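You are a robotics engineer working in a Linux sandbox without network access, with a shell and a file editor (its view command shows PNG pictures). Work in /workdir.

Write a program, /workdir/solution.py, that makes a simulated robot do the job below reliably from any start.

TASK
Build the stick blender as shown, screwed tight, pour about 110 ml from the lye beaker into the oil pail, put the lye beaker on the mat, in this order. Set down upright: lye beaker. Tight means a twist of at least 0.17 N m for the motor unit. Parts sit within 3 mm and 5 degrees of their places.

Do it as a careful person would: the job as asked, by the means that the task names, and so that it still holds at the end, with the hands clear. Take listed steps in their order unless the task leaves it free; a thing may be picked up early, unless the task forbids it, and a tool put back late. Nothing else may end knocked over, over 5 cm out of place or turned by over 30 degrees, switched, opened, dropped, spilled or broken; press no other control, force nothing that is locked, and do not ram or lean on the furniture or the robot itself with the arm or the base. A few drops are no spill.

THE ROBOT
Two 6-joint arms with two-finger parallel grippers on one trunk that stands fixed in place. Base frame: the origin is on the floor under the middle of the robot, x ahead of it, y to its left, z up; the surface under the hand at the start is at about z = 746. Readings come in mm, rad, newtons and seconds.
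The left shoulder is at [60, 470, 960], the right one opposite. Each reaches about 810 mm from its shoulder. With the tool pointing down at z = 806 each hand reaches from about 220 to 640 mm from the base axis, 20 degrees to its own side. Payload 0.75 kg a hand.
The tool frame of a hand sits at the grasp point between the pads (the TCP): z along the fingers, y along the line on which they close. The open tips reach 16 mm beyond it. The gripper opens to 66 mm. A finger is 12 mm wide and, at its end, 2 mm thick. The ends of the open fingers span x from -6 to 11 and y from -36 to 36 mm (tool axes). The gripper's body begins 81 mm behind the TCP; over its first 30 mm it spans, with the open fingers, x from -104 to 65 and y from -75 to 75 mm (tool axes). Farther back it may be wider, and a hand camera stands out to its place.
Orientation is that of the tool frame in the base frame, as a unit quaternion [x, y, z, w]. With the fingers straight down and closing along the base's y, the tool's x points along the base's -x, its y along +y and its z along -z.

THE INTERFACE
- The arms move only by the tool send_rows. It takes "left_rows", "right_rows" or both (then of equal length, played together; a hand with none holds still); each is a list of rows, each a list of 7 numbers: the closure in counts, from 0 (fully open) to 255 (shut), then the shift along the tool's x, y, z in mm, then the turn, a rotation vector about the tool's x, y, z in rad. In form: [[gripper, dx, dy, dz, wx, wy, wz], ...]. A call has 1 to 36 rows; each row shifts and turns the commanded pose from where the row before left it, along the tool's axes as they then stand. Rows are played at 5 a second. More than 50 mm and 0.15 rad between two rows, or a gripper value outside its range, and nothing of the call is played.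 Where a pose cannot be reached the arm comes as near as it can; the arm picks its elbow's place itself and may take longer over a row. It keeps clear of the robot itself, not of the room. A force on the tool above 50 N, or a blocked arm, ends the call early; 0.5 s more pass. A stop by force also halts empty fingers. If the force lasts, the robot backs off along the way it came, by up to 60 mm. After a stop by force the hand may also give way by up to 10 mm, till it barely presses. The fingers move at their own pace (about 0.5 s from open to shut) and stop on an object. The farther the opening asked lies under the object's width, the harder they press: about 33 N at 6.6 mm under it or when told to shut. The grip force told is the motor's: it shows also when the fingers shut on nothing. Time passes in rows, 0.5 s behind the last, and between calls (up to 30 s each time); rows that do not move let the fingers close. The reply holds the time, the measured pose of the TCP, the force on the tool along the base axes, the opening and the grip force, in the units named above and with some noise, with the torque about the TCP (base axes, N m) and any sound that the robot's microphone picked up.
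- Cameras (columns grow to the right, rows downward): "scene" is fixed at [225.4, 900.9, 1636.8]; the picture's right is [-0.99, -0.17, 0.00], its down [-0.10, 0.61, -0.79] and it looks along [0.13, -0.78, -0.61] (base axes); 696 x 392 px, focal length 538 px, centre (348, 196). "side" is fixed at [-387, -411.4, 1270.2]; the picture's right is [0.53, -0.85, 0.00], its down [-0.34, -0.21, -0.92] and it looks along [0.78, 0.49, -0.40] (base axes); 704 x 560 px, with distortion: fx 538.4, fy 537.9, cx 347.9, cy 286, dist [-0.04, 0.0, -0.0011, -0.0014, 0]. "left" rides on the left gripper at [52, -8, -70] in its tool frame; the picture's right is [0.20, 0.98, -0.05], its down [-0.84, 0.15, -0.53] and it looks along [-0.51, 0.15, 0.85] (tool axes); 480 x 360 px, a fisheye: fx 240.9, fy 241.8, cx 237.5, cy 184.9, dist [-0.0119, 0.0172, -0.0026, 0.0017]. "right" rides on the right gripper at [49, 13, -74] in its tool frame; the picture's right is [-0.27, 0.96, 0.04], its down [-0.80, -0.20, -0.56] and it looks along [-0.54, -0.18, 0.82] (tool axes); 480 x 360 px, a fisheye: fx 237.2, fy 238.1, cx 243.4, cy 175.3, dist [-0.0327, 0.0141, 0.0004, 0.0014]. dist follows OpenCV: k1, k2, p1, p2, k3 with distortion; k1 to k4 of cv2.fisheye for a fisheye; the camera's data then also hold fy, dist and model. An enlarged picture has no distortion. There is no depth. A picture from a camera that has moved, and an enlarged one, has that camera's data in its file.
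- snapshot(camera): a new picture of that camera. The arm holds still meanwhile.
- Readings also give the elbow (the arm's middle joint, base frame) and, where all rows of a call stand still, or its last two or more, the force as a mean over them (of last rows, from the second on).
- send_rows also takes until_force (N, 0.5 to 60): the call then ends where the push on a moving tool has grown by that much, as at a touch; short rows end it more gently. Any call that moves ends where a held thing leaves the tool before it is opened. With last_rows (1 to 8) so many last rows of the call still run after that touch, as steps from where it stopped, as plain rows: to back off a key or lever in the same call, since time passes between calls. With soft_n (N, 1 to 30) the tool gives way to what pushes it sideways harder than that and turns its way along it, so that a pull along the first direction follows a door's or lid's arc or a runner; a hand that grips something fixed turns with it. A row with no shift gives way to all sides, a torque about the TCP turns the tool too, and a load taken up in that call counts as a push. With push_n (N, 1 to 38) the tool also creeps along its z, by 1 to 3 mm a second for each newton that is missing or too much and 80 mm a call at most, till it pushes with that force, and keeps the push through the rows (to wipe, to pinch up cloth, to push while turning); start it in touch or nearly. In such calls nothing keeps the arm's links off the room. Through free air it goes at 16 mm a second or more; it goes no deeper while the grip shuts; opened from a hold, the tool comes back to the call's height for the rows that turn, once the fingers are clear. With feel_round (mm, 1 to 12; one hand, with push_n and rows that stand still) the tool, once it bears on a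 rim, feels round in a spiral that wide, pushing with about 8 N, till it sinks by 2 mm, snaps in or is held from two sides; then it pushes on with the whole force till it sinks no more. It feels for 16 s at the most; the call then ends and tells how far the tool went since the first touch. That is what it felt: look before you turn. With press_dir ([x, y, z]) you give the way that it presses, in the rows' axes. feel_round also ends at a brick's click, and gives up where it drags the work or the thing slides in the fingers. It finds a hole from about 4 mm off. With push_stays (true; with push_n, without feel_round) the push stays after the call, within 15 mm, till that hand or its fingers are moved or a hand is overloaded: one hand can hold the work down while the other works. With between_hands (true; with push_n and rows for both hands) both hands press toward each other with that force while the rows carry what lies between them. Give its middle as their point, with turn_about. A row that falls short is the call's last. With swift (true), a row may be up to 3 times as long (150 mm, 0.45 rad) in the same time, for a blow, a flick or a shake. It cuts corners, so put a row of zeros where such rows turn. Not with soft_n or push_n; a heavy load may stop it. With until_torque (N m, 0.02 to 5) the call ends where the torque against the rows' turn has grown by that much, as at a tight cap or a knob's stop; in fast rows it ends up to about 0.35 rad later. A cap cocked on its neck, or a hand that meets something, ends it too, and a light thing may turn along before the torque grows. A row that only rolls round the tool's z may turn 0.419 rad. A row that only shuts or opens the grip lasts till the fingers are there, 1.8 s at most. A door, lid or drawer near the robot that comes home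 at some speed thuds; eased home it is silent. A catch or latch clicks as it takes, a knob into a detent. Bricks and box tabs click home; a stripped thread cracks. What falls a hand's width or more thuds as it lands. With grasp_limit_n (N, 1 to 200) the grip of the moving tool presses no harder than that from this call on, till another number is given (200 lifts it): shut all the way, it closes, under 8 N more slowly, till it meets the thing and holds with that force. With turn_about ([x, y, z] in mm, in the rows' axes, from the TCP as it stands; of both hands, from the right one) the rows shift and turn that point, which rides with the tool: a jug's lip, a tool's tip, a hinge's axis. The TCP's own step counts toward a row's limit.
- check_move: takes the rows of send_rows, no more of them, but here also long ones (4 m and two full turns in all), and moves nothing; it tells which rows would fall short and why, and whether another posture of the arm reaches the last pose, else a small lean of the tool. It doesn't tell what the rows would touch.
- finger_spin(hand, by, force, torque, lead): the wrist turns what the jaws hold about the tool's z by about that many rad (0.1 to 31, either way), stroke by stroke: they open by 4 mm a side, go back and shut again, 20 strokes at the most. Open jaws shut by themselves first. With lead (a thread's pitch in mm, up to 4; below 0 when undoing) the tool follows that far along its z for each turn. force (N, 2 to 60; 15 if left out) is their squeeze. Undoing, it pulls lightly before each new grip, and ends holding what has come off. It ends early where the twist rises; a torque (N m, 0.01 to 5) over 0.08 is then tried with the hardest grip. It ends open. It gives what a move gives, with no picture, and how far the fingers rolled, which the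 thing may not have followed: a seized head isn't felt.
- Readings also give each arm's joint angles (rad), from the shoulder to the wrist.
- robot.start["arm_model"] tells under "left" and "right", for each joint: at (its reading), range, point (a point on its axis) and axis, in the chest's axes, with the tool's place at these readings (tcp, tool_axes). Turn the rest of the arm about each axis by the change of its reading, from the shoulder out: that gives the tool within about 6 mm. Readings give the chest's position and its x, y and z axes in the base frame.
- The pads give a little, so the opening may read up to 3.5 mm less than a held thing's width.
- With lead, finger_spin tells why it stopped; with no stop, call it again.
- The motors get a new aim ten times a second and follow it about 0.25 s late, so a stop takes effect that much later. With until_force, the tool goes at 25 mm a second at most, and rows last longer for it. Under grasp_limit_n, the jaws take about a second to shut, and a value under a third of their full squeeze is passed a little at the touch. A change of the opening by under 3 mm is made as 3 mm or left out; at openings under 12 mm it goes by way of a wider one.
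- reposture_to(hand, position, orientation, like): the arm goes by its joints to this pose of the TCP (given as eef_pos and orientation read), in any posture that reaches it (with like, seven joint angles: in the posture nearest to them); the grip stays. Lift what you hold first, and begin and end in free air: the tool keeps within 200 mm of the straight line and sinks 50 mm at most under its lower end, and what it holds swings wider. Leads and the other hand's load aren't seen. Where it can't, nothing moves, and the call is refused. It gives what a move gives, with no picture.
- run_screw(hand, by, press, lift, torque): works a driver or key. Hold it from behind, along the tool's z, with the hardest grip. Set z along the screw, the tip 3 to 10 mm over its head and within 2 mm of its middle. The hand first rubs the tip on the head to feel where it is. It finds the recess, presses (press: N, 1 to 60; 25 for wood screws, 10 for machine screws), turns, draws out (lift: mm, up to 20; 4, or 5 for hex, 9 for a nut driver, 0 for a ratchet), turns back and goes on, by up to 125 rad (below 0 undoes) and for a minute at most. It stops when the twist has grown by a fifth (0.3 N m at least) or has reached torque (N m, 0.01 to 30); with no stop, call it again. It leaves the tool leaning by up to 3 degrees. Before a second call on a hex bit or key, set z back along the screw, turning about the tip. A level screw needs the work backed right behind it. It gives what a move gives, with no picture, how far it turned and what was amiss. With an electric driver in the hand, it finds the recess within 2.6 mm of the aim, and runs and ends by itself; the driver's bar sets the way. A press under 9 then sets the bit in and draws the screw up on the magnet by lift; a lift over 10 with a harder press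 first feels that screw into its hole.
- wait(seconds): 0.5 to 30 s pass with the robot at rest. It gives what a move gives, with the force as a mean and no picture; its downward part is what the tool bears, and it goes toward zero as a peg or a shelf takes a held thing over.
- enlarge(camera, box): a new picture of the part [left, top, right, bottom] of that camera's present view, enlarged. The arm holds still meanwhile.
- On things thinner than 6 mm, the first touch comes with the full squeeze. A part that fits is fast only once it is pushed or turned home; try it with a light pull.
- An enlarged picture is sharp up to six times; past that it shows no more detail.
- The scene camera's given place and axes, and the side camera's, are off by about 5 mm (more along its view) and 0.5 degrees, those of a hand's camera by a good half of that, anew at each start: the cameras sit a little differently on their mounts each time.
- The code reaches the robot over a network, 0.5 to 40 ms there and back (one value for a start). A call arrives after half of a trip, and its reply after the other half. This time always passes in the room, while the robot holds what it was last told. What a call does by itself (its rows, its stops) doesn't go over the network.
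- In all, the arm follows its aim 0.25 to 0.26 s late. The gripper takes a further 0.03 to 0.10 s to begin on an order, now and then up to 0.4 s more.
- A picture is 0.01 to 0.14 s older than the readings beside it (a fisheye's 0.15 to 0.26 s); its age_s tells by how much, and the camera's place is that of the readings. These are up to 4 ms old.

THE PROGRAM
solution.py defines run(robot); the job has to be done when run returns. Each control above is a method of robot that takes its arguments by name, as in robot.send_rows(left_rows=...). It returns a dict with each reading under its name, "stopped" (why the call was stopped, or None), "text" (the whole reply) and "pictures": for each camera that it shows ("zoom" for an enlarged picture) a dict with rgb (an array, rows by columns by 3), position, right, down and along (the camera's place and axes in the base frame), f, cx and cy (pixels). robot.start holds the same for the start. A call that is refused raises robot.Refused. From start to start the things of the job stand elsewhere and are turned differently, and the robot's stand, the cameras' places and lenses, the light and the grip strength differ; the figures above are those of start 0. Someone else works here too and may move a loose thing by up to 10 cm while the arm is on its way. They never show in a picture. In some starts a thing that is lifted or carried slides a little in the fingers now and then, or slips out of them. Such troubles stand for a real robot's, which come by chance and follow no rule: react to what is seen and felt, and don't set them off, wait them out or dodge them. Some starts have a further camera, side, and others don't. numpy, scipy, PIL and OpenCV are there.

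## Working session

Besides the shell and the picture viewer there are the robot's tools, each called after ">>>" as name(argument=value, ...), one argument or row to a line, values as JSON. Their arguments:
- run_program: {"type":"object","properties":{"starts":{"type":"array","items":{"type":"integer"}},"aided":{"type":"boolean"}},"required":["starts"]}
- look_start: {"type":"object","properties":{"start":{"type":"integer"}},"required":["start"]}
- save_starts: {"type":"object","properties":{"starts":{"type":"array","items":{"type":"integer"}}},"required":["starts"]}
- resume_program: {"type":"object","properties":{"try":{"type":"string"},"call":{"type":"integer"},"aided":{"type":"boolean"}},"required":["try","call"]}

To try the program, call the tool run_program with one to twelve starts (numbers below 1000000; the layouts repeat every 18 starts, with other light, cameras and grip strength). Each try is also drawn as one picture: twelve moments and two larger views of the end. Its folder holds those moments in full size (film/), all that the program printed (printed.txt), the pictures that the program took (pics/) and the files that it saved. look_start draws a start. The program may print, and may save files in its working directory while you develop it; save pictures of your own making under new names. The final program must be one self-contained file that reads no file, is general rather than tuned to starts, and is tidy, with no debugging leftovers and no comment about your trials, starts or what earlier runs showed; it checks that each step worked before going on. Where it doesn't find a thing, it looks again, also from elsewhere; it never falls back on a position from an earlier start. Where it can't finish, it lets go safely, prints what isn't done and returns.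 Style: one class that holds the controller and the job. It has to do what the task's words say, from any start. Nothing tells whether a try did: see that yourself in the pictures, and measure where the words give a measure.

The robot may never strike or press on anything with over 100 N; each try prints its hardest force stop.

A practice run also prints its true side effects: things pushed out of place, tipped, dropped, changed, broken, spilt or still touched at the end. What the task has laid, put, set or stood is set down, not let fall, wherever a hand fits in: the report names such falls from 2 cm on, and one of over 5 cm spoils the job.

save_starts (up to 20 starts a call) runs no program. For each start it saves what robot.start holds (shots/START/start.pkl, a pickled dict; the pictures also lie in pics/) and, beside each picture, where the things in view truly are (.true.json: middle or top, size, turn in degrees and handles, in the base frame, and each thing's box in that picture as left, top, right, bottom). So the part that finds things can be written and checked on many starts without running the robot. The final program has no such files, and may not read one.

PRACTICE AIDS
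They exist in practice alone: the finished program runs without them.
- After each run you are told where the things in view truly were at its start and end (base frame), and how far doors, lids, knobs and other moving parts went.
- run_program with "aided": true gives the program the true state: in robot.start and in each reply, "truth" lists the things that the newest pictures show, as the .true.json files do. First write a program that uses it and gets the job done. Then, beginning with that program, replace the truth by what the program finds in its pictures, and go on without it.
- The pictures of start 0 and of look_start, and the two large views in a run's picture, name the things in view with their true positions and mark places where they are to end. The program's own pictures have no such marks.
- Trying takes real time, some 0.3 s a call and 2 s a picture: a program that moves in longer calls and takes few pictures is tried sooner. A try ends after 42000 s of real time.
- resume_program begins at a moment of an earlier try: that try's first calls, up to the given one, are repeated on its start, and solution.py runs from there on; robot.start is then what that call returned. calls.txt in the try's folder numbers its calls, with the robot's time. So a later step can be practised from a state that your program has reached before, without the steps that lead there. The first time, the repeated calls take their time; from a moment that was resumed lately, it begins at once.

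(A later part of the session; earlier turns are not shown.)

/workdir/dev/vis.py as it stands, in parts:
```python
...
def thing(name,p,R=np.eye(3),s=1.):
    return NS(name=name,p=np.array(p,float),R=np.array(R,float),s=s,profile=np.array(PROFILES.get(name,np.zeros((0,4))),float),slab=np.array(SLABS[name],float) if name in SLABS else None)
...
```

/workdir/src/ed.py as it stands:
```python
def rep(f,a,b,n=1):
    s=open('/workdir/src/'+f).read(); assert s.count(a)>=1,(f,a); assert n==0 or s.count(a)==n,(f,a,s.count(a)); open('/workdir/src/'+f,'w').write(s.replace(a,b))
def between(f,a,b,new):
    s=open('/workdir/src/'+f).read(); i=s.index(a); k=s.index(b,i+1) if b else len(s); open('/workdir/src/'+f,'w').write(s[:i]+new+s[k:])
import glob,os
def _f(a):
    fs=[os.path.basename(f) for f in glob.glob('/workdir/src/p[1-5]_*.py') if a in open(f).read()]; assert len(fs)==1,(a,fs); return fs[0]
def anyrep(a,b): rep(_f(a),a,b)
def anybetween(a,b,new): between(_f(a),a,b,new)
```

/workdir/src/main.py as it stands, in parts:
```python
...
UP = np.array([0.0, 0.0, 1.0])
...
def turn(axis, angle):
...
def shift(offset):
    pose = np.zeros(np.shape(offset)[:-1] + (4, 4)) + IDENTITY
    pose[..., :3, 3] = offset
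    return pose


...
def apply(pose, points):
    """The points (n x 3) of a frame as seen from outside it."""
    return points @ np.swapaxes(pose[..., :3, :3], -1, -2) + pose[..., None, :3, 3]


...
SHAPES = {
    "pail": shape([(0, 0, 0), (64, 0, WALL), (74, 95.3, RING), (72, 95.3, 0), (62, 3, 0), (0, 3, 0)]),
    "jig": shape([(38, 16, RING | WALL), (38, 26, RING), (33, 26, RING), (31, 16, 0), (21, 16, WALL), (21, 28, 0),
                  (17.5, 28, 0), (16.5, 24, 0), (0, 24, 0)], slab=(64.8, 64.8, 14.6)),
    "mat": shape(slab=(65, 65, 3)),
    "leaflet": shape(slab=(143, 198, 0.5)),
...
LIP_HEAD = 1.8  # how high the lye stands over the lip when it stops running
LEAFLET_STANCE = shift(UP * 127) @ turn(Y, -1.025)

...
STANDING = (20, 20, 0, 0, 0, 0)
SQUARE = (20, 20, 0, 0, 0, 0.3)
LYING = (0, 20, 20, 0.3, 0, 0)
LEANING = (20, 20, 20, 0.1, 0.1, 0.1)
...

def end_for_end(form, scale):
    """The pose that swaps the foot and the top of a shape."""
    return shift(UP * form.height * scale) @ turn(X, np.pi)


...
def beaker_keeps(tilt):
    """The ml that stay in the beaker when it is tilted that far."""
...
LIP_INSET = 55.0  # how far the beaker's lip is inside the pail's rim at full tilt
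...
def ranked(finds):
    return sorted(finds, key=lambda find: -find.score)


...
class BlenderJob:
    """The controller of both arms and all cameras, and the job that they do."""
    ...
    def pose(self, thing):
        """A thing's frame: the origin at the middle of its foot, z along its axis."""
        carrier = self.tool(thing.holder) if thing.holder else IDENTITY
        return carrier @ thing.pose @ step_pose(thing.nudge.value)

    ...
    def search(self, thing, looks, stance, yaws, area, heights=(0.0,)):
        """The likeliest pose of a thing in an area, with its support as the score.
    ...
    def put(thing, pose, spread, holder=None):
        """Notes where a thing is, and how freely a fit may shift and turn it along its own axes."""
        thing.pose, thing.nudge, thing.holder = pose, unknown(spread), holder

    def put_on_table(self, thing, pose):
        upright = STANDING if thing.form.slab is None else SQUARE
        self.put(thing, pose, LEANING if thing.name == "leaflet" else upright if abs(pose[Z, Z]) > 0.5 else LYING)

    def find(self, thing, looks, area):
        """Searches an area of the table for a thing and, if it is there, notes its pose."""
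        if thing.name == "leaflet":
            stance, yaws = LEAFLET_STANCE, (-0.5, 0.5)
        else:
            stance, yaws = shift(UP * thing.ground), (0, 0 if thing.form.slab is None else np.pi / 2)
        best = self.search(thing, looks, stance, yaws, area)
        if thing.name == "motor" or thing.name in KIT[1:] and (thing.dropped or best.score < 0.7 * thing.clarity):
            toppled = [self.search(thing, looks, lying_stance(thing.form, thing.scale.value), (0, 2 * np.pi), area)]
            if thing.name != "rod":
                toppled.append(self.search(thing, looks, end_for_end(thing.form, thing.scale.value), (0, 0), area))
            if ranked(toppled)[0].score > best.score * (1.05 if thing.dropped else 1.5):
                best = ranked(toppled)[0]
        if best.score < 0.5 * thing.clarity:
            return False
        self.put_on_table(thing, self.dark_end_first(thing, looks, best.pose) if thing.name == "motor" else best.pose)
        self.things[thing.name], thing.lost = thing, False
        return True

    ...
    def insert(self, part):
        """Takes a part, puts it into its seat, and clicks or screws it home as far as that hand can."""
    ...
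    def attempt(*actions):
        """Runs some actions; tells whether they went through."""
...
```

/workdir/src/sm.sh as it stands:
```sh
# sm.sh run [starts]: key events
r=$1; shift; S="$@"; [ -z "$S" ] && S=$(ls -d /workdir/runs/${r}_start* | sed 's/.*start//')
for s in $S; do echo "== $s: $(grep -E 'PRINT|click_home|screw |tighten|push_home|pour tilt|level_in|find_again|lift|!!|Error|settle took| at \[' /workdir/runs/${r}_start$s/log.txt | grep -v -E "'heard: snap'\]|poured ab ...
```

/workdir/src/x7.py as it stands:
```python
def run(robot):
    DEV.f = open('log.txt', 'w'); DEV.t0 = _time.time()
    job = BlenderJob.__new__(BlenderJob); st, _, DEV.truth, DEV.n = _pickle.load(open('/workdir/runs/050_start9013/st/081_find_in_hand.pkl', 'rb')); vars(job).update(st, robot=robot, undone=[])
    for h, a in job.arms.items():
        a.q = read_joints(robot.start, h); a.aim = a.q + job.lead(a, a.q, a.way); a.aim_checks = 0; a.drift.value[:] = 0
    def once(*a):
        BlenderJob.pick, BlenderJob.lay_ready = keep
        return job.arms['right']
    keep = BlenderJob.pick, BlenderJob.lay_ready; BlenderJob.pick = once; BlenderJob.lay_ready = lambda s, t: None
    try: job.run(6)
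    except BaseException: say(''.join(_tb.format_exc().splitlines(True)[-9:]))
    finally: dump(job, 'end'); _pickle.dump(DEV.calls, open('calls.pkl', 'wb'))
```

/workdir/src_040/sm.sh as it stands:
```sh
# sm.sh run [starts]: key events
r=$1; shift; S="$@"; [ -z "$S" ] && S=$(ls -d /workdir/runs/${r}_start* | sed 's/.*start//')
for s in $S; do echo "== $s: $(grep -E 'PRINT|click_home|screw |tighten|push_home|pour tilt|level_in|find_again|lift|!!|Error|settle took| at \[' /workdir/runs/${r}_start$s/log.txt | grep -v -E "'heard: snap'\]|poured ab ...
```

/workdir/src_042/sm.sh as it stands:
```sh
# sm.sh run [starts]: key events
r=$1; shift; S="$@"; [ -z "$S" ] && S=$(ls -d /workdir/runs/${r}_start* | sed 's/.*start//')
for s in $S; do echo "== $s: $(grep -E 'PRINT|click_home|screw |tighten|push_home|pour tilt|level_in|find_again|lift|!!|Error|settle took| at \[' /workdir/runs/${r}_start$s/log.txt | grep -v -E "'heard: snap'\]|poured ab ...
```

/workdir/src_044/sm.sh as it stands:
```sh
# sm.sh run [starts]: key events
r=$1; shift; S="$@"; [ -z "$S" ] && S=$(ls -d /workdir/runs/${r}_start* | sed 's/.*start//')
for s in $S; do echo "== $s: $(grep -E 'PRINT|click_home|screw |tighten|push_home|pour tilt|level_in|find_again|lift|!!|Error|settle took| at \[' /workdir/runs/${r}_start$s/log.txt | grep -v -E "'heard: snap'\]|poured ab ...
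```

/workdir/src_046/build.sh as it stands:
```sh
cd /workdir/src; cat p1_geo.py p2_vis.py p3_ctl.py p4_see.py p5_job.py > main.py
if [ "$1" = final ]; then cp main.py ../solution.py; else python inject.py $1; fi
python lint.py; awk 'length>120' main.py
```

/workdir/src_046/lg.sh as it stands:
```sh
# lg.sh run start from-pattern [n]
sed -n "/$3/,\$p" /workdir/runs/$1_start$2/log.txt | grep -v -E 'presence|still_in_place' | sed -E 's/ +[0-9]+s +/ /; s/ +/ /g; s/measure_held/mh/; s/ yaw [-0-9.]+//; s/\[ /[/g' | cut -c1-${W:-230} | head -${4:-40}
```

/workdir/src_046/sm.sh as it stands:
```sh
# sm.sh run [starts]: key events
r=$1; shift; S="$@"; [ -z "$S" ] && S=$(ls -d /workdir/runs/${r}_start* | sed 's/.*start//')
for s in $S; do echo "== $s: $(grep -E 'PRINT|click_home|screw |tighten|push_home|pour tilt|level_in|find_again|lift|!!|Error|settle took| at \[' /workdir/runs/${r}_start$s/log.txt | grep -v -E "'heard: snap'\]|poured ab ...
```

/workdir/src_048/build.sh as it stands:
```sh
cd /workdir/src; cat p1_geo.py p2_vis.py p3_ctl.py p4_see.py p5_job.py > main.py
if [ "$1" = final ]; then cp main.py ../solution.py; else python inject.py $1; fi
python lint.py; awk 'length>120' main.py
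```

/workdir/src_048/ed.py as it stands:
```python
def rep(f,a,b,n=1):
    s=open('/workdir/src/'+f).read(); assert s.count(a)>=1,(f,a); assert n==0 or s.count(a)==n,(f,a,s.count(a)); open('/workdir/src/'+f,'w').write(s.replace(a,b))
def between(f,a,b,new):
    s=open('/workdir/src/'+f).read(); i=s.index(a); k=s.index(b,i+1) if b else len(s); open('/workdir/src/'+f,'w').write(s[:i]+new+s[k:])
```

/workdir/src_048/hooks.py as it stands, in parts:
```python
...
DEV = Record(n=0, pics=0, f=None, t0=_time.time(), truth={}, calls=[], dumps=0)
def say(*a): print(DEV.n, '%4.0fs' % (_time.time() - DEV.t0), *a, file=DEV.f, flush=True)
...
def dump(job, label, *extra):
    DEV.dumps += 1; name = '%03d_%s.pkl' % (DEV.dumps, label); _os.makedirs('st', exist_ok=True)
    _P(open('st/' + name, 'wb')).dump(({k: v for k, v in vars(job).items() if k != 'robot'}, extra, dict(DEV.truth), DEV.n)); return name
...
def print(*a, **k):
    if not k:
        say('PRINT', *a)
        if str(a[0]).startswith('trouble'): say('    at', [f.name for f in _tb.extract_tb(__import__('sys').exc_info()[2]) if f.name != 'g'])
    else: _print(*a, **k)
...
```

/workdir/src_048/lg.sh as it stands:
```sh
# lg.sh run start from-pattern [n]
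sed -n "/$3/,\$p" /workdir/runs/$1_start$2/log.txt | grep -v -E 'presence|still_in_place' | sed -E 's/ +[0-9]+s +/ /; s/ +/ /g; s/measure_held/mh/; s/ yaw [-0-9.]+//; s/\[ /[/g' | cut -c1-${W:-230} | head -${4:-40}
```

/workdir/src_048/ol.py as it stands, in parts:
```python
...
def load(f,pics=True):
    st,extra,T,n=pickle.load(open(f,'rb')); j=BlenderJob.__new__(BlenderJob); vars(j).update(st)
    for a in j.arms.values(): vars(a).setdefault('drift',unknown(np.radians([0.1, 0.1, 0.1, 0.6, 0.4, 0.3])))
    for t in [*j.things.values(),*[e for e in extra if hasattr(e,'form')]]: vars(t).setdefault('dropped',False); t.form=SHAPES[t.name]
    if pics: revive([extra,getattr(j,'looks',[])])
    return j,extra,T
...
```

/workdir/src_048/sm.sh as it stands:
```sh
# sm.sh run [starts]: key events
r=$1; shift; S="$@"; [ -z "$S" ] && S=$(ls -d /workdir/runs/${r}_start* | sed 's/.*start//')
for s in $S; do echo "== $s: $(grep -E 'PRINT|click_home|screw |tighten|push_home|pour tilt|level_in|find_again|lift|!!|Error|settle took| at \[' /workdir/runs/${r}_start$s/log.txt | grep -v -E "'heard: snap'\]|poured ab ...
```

```bash
cd /workdir && cp src_048/main.py solution.py; sh src/lg.sh 054 9013 'pour_lye' 50
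```

```text
708 pour_lye =========== 001_pour_lye.pkl
708 plan_pour 1.28 [0.35 0.87 0. ] 
721 mh n=4 pad [19. 0.6 97.3] beaker [276.8 -176.8 146.3] tilt 3.9 | true-est [-0.3 6.5 -0.3] tilt 7 008 
721 PRINT trouble: the beaker has slid by 45 mm in the fingers
721 at ['attempt', 'pour_lye', 'check_hold']
721 free_hands =========== 009_free_hands.pkl
726 carry_over beaker [564. -369. 0.] 010
729 mh n=2 pad [20. 1.9 98.9] beaker [561.9 -368.4 188.9] tilt 3.0 | true-est [-2.7 4. 1.1] tilt 3 015 
747 lower -0.5 
753 pour_lye =========== 016_pour_lye.pkl
753 choose_grasp beaker margin 6.0 right cost 1.45 pitch 0.45 q [-0.24 0.76 1.53 1.16 1.3 -2.27]
774 close_on True gap 54.6 
775 plan_pour 1.20 [0.7 0.87 0. ] 
788 mh n=4 pad [-1.6 -1.5 83.4] beaker [301.4 -192.4 166.5] tilt 1.4 | true-est [0.2 -0.9 -1.5] tilt 1 027 
788 PRINT trouble: the beaker has slid by 26 mm in the fingers
788 at ['attempt', 'pour_lye', 'check_hold']
788 free_hands =========== 028_free_hands.pkl
793 carry_over beaker [564. -369. 0.] 029
797 mh n=3 pad [3.9 -0.5 85. ] beaker [563.9 -374.3 187.8] tilt 0.9 | true-est [-1.6 2. -0.8] tilt 1 034 
814 lower -0.2 
820 pour_lye =========== 035_pour_lye.pkl
820 choose_grasp beaker margin 6.0 right cost 1.51 pitch 0.45 q [-0.24 0.66 1.73 -1.84 -1.21 0.81]
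844 close_on True gap 54.3 
845 plan_pour 1.25 [0.35 0.87 0. ] 
857 mh n=4 pad [-1.3 -0.6 56.7] beaker [284.3 -160.2 194. ] tilt 1.8 | true-est [-0.7 -1.1 -2. ] tilt 1 046 
863 level_in pail 35.2 peak 0.57 047
869 mh n=4 pad [-0.8 -1.1 57.7] beaker [294.9 -159. 146.1] tilt 43.2 | true-est [-0.3 -0.4 -1.1] tilt 44 052 
876 level_in pail 41.3 peak 0.43 053
876 pour tilt 85.1 (84.9) poured 113.9 fill 118.7 pics 53 true tilt 85 [{'n': 876}, {'n': 876}]
878 PRINT the pail has taken about 114 ml of the beaker's 119 ml
878 put_beaker_on_mat =========== 054_put_beaker_on_mat.pkl
881 carry_over beaker [425. -316. 3.] 055
892 mh n=4 pad [0.4 -1.5 57.5] beaker [425.3 -317.1 192.8] tilt 0.9 | true-est [0.1 0.8 -0.8] tilt 1 062 
909 lower 0.6 
917 free_hands =========== 066_free_hands.pkl
923 PRINT all done
```

```bash
cd /workdir && md5sum solution.py src/main.py src_048/main.py
diff src_048/main.py src/main.py | grep -c '^[<>]'; cd src && sh build.sh && echo dev built
```

```text
7d488692c672133d062234b322c889f4  solution.py
3a50e137a91648a0c071a9b9341ce5c2  src/main.py
7d488692c672133d062234b322c889f4  src_048/main.py
89
dev built
```

View /workdir/runs/054_start9013/film.png

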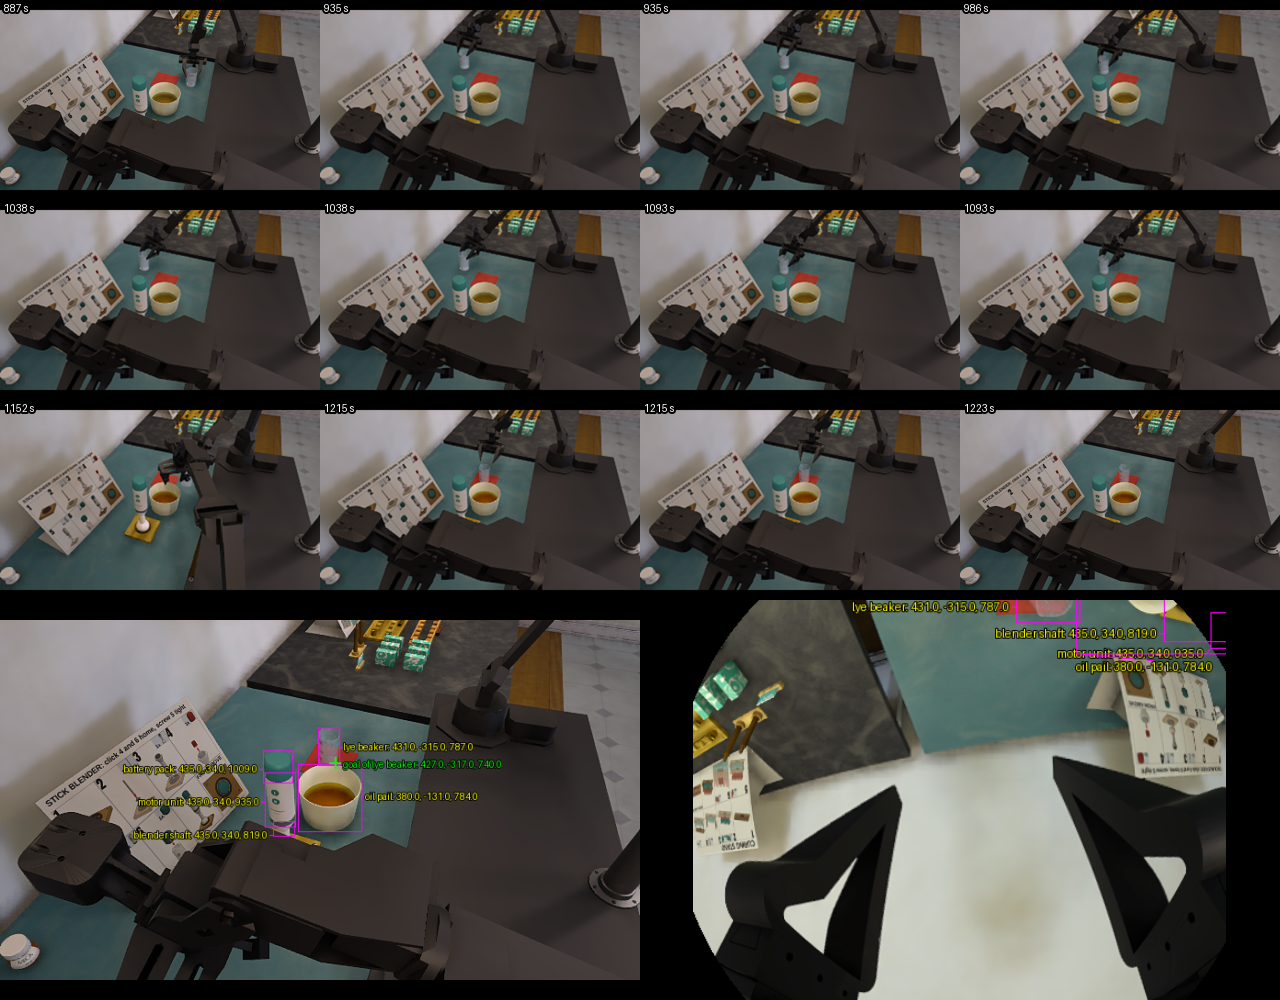

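>>> run_program(
  starts=[9100,9101,9102,9103,9104,9105,9106,9107,9108,9109,9110,9111],
  aided=true,
)

```text
start 9100: the program ran to its end; ended at 941 s after 749 calls; force stops 0; side effects: none; picture: runs/055_start9100/film.png
truly, at the start (base frame, mm): beater rod middle [535.0, 19.0, 818.0], turned 11.0 degrees; blender shaft middle [348.0, 345.0, 815.0], turned -179.0 degrees; drive coupling middle [296.0, 68.0, 758.0], turned 47.0 degrees; motor unit middle [445.0, 463.0, 774.0], turned -63.0 degrees; battery pack middle [434.0, 187.0, 771.0], turned -54.0 degrees; lye beaker middle [298.0, -99.0, 796.0], turned 30.0 degrees; oil pail middle [478.0, -100.0, 796.0], turned -125.0 degrees; mat top [430.0, -313.0, 752.0], turned -94.0 degrees
truly, at the end (base frame, mm): beater rod middle [436.0, 38.0, 840.0], turned -18.0 degrees; blender shaft middle [436.0, 38.0, 830.0], turned -57.0 degrees; drive coupling middle [435.0, 38.0, 910.0], turned 137.0 degrees; motor unit middle [436.0, 38.0, 944.0], turned 51.0 degrees; battery pack middle [436.0, 38.0, 1016.0], turned -65.0 degrees; lye beaker middle [430.0, -312.0, 799.0], turned 19.0 degrees; oil pail middle [478.0, -100.0, 796.0], turned -125.0 degrees; mat top [430.0, -313.0, 752.0], turned -94.0 degrees

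start 9101: the program ran to its end; ended at 1019 s after 828 calls; force stops 0; side effects: none; picture: runs/055_start9101/film.png
truly, at the start (base frame, mm): beater rod middle [504.0, 419.0, 816.0], turned 82.0 degrees; blender shaft middle [491.0, 278.0, 813.0], turned -104.0 degrees; drive coupling middle [295.0, 259.0, 754.0], turned 180.0 degrees; motor unit middle [400.0, 219.0, 771.0], turned 98.0 degrees; battery pack middle [642.0, 479.0, 768.0], turned 176.0 degrees; lye beaker middle [372.0, -131.0, 791.0], turned -179.0 degrees; oil pail middle [598.0, -34.0, 791.0], turned -172.0 degrees; mat top [567.0, -206.0, 747.0], turned -83.0 degrees
truly, at the end (base frame, mm): beater rod middle [506.0, 139.0, 840.0], turned 153.0 degrees; blender shaft middle [506.0, 139.0, 829.0], turned -129.0 degrees; drive coupling middle [506.0, 139.0, 914.0], turned 112.0 degrees; motor unit middle [506.0, 139.0, 950.0], turned 58.0 degrees; battery pack middle [506.0, 139.0, 1026.0], turned -146.0 degrees; lye beaker middle [568.0, -205.0, 794.0], turned -151.0 degrees; oil pail middle [598.0, -34.0, 791.0], turned -172.0 degrees; mat top [567.0, -206.0, 747.0], turned -83.0 degrees

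start 9102: the program ran to its end; ended at 1309 s after 1160 calls; force stops 0; side effects: none; picture: runs/055_start9102/film.png
truly, at the start (base frame, mm): beater rod middle [455.0, 211.0, 820.0], turned -151.0 degrees; blender shaft middle [365.0, 121.0, 817.0], turned -27.0 degrees; drive coupling middle [307.0, 42.0, 760.0], turned 15.0 degrees; motor unit middle [371.0, 300.0, 776.0], turned 166.0 degrees; battery pack middle [533.0, 170.0, 773.0], turned 161.0 degrees; lye beaker middle [605.0, -109.0, 798.0], turned -132.0 degrees; oil pail middle [388.0, -94.0, 798.0], turned -160.0 degrees; mat top [564.0, -322.0, 753.0], turned -83.0 degrees
truly, at the end (base frame, mm): beater rod middle [502.0, 24.0, 843.0], turned -131.0 degrees; blender shaft middle [502.0, 24.0, 832.0], turned 176.0 degrees; drive coupling middle [502.0, 24.0, 913.0], turned 70.0 degrees; motor unit middle [502.0, 24.0, 947.0], turned 82.0 degrees; battery pack middle [522.0, 152.0, 777.0], turned 151.0 degrees; lye beaker middle [605.0, -109.0, 798.0], turned -132.0 degrees; oil pail middle [388.0, -94.0, 798.0], turned -160.0 degrees; mat top [564.0, -322.0, 753.0], turned -83.0 degrees

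start 9103: the program ran to its end; ended at 981 s after 793 calls; force stops 0; side effects: none; picture: runs/055_start9103/film.png
truly, at the start (base frame, mm): beater rod middle [546.0, 289.0, 807.0], turned 113.0 degrees; blender shaft middle [454.0, 259.0, 804.0], turned -55.0 degrees; drive coupling middle [347.0, 21.0, 746.0], turned -26.0 degrees; motor unit middle [565.0, -9.0, 763.0], turned -103.0 degrees; battery pack middle [276.0, 49.0, 760.0], turned 70.0 degrees; lye beaker middle [286.0, -332.0, 784.0], turned -173.0 degrees; oil pail middle [380.0, -131.0, 784.0], turned -8.0 degrees; mat top [427.0, -317.0, 740.0], turned -95.0 degrees
truly, at the end (base frame, mm): beater rod middle [436.0, 33.0, 830.0], turned 136.0 degrees; blender shaft middle [435.0, 34.0, 819.0], turned -124.0 degrees; drive coupling middle [435.0, 33.0, 901.0], turned -10.0 degrees; motor unit middle [435.0, 34.0, 935.0], turned 87.0 degrees; battery pack middle [435.0, 34.0, 1009.0], turned -160.0 degrees; lye beaker middle [427.0, -317.0, 787.0], turned 167.0 degrees; oil pail middle [380.0, -131.0, 784.0], turned -8.0 degrees; mat top [427.0, -317.0, 740.0], turned -95.0 degrees

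start 9104: the program ran to its end; ended at 978 s after 775 calls; force stops 0; side effects: none; picture: runs/055_start9104/film.png
truly, at the start (base frame, mm): beater rod middle [270.0, 454.0, 816.0], turned 175.0 degrees; blender shaft middle [406.0, 525.0, 813.0], turned 83.0 degrees; drive coupling middle [331.0, 481.0, 757.0], turned -30.0 degrees; motor unit middle [297.0, 326.0, 773.0], turned -55.0 degrees; battery pack middle [411.0, 415.0, 770.0], turned 110.0 degrees; lye beaker middle [352.0, -39.0, 795.0], turned -94.0 degrees; oil pail middle [554.0, 76.0, 795.0], turned 6.0 degrees; mat top [567.0, -91.0, 750.0], turned -75.0 degrees
truly, at the end (base frame, mm): beater rod middle [459.0, 242.0, 839.0], turned 36.0 degrees; blender shaft middle [460.0, 242.0, 828.0], turned 104.0 degrees; drive coupling middle [459.0, 242.0, 909.0], turned -20.0 degrees; motor unit middle [460.0, 242.0, 942.0], turned -145.0 degrees; battery pack middle [460.0, 242.0, 1015.0], turned 0.0 degrees; lye beaker middle [562.0, -90.0, 798.0], turned -113.0 degrees; oil pail middle [554.0, 76.0, 795.0], turned 6.0 degrees; mat top [567.0, -91.0, 750.0], turned -75.0 degrees

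start 9105: the program ran to its end; ended at 1069 s after 839 calls; force stops 0; side effects: none; picture: runs/055_start9105/film.png
truly, at the start (base frame, mm): beater rod middle [546.0, -11.0, 830.0], turned 59.0 degrees; blender shaft middle [323.0, 207.0, 827.0], turned 141.0 degrees; drive coupling middle [416.0, 262.0, 762.0], turned -117.0 degrees; motor unit middle [266.0, 44.0, 780.0], turned -90.0 degrees; battery pack middle [481.0, 192.0, 777.0], turned 88.0 degrees; lye beaker middle [242.0, -172.0, 799.0], turned 98.0 degrees; oil pail middle [384.0, -118.0, 799.0], turned -86.0 degrees; mat top [404.0, -324.0, 754.0], turned -100.0 degrees
truly, at the end (base frame, mm): beater rod middle [445.0, 24.0, 856.0], turned 10.0 degrees; blender shaft middle [444.0, 24.0, 844.0], turned 62.0 degrees; drive coupling middle [445.0, 24.0, 936.0], turned -57.0 degrees; motor unit middle [444.0, 24.0, 975.0], turned 36.0 degrees; battery pack middle [444.0, 24.0, 1058.0], turned 138.0 degrees; lye beaker middle [403.0, -323.0, 802.0], turned 68.0 degrees; oil pail middle [384.0, -118.0, 799.0], turned -86.0 degrees; mat top [404.0, -324.0, 754.0], turned -100.0 degrees

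start 9106: the program ran to its end; ended at 983 s after 767 calls; force stops 0; side effects: none; picture: runs/055_start9106/film.png
truly, at the start (base frame, mm): beater rod middle [315.0, 199.0, 816.0], turned -10.0 degrees; blender shaft middle [393.0, 161.0, 813.0], turned 2.0 degrees; drive coupling middle [369.0, 48.0, 751.0], turned -1.0 degrees; motor unit middle [563.0, 106.0, 769.0], turned -168.0 degrees; battery pack middle [340.0, -23.0, 766.0], turned 139.0 degrees; lye beaker middle [380.0, -249.0, 789.0], turned -158.0 degrees; oil pail middle [537.0, -255.0, 789.0], turned 119.0 degrees; mat top [496.0, -380.0, 744.0], turned -96.0 degrees
truly, at the end (base frame, mm): beater rod middle [513.0, -30.0, 840.0], turned -60.0 degrees; blender shaft middle [513.0, -30.0, 829.0], turned -32.0 degrees; drive coupling middle [513.0, -30.0, 916.0], turned 50.0 degrees; motor unit middle [513.0, -30.0, 953.0], turned 19.0 degrees; battery pack middle [513.0, -30.0, 1031.0], turned 109.0 degrees; lye beaker middle [498.0, -381.0, 792.0], turned -158.0 degrees; oil pail middle [537.0, -255.0, 789.0], turned 119.0 degrees; mat top [496.0, -380.0, 744.0], turned -96.0 degrees

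start 9107: the program ran to its end; ended at 879 s after 678 calls; force stops 0; side effects: none; picture: runs/055_start9107/film.png
truly, at the start (base frame, mm): beater rod middle [314.0, 108.0, 810.0], turned -114.0 degrees; blender shaft middle [530.0, 315.0, 807.0], turned -161.0 degrees; drive coupling middle [260.0, 354.0, 746.0], turned 100.0 degrees; motor unit middle [408.0, 239.0, 763.0], turned -91.0 degrees; battery pack middle [336.0, 297.0, 760.0], turned -84.0 degrees; lye beaker middle [273.0, -288.0, 783.0], turned 44.0 degrees; oil pail middle [378.0, -95.0, 783.0], turned -172.0 degrees; mat top [423.0, -290.0, 738.0], turned -94.0 degrees
truly, at the end (base frame, mm): beater rod middle [430.0, 61.0, 834.0], turned -75.0 degrees; blender shaft middle [430.0, 61.0, 823.0], turned -49.0 degrees; drive coupling middle [430.0, 61.0, 910.0], turned 145.0 degrees; motor unit middle [430.0, 61.0, 946.0], turned 107.0 degrees; battery pack middle [430.0, 61.0, 1025.0], turned -54.0 degrees; lye beaker middle [426.0, -292.0, 786.0], turned 24.0 degrees; oil pail middle [378.0, -95.0, 783.0], turned -172.0 degrees; mat top [423.0, -290.0, 738.0], turned -94.0 degrees

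start 9108: the program ran to its end; ended at 925 s after 753 calls; force stops 0; side effects: none; picture: runs/055_start9108/film.png
truly, at the start (base frame, mm): beater rod middle [422.0, 267.0, 821.0], turned -65.0 degrees; blender shaft middle [326.0, 3.0, 818.0], turned 133.0 degrees; drive coupling middle [305.0, -68.0, 756.0], turned -77.0 degrees; motor unit middle [559.0, 163.0, 774.0], turned -73.0 degrees; battery pack middle [612.0, 252.0, 771.0], turned -20.0 degrees; lye beaker middle [306.0, -178.0, 793.0], turned 25.0 degrees; oil pail middle [491.0, -131.0, 794.0], turned -164.0 degrees; mat top [438.0, -331.0, 749.0], turned -104.0 degrees
truly, at the end (base frame, mm): beater rod middle [500.0, 13.0, 846.0], turned -118.0 degrees; blender shaft middle [500.0, 13.0, 835.0], turned 100.0 degrees; drive coupling middle [500.0, 13.0, 922.0], turned 10.0 degrees; motor unit middle [500.0, 13.0, 959.0], turned 5.0 degrees; battery pack middle [500.0, 13.0, 1038.0], turned -31.0 degrees; lye beaker middle [442.0, -331.0, 796.0], turned 6.0 degrees; oil pail middle [491.0, -131.0, 794.0], turned -164.0 degrees; mat top [438.0, -331.0, 749.0], turned -104.0 degrees

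start 9109: the program ran to its end; ended at 1014 s after 812 calls; force stops 0; side effects: none; picture: runs/055_start9109/film.png
truly, at the start (base frame, mm): beater rod middle [362.0, 162.0, 802.0], turned -54.0 degrees; blender shaft middle [550.0, 207.0, 799.0], turned 136.0 degrees; drive coupling middle [339.0, 218.0, 744.0], turned -132.0 degrees; motor unit middle [289.0, 417.0, 760.0], turned -110.0 degrees; battery pack middle [354.0, -10.0, 757.0], turned 135.0 degrees; lye beaker middle [409.0, -335.0, 782.0], turned 10.0 degrees; oil pail middle [388.0, -202.0, 782.0], turned 98.0 degrees; mat top [522.0, -365.0, 738.0], turned -84.0 degrees
truly, at the end (base frame, mm): beater rod middle [467.0, -19.0, 824.0], turned 167.0 degrees; blender shaft middle [466.0, -19.0, 814.0], turned -65.0 degrees; drive coupling middle [467.0, -19.0, 893.0], turned 68.0 degrees; motor unit middle [466.0, -19.0, 926.0], turned 1.0 degrees; battery pack middle [466.0, -19.0, 997.0], turned -167.0 degrees; lye beaker middle [521.0, -363.0, 785.0], turned 10.0 degrees; oil pail middle [388.0, -202.0, 782.0], turned 98.0 degrees; mat top [522.0, -365.0, 738.0], turned -84.0 degrees

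start 9110: the program ran to its end; ended at 931 s after 748 calls; force stops 0; side effects: none; picture: runs/055_start9110/film.png
truly, at the start (base frame, mm): beater rod middle [248.0, 30.0, 809.0], turned 85.0 degrees; blender shaft middle [503.0, 218.0, 806.0], turned -123.0 degrees; drive coupling middle [537.0, -5.0, 747.0], turned 113.0 degrees; motor unit middle [309.0, 206.0, 764.0], turned 104.0 degrees; battery pack middle [432.0, 126.0, 761.0], turned -83.0 degrees; lye beaker middle [227.0, -91.0, 784.0], turned 21.0 degrees; oil pail middle [417.0, -188.0, 785.0], turned -153.0 degrees; mat top [445.0, -343.0, 740.0], turned -85.0 degrees
truly, at the end (base frame, mm): beater rod middle [396.0, 4.0, 833.0], turned -136.0 degrees; blender shaft middle [395.0, 4.0, 822.0], turned 136.0 degrees; drive coupling middle [396.0, 4.0, 906.0], turned 32.0 degrees; motor unit middle [395.0, 4.0, 942.0], turned 13.0 degrees; battery pack middle [395.0, 4.0, 1018.0], turned -3.0 degrees; lye beaker middle [448.0, -343.0, 787.0], turned -84.0 degrees; oil pail middle [417.0, -188.0, 785.0], turned -153.0 degrees; mat top [445.0, -343.0, 740.0], turned -85.0 degrees

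start 9111: the program ran to its end; ended at 948 s after 767 calls; force stops 0; side effects: none; picture: runs/055_start9111/film.png
truly, at the start (base frame, mm): beater rod middle [270.0, 382.0, 822.0], turned 62.0 degrees; blender shaft middle [263.0, 10.0, 819.0], turned -174.0 degrees; drive coupling middle [425.0, 392.0, 759.0], turned 95.0 degrees; motor unit middle [454.0, 273.0, 776.0], turned -17.0 degrees; battery pack middle [300.0, 90.0, 773.0], turned -52.0 degrees; lye beaker middle [345.0, -174.0, 797.0], turned 52.0 degrees; oil pail middle [483.0, -119.0, 797.0], turned 90.0 degrees; mat top [520.0, -259.0, 752.0], turned -80.0 degrees
truly, at the end (base frame, mm): beater rod middle [441.0, 83.0, 846.0], turned -119.0 degrees; blender shaft middle [441.0, 82.0, 835.0], turned -12.0 degrees; drive coupling middle [441.0, 83.0, 920.0], turned 26.0 degrees; motor unit middle [441.0, 82.0, 956.0], turned 43.0 degrees; battery pack middle [441.0, 82.0, 1033.0], turned -81.0 degrees; lye beaker middle [521.0, -261.0, 800.0], turned 56.0 degrees; oil pail middle [483.0, -119.0, 797.0], turned 90.0 degrees; mat top [520.0, -259.0, 752.0], turned -80.0 degrees
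```

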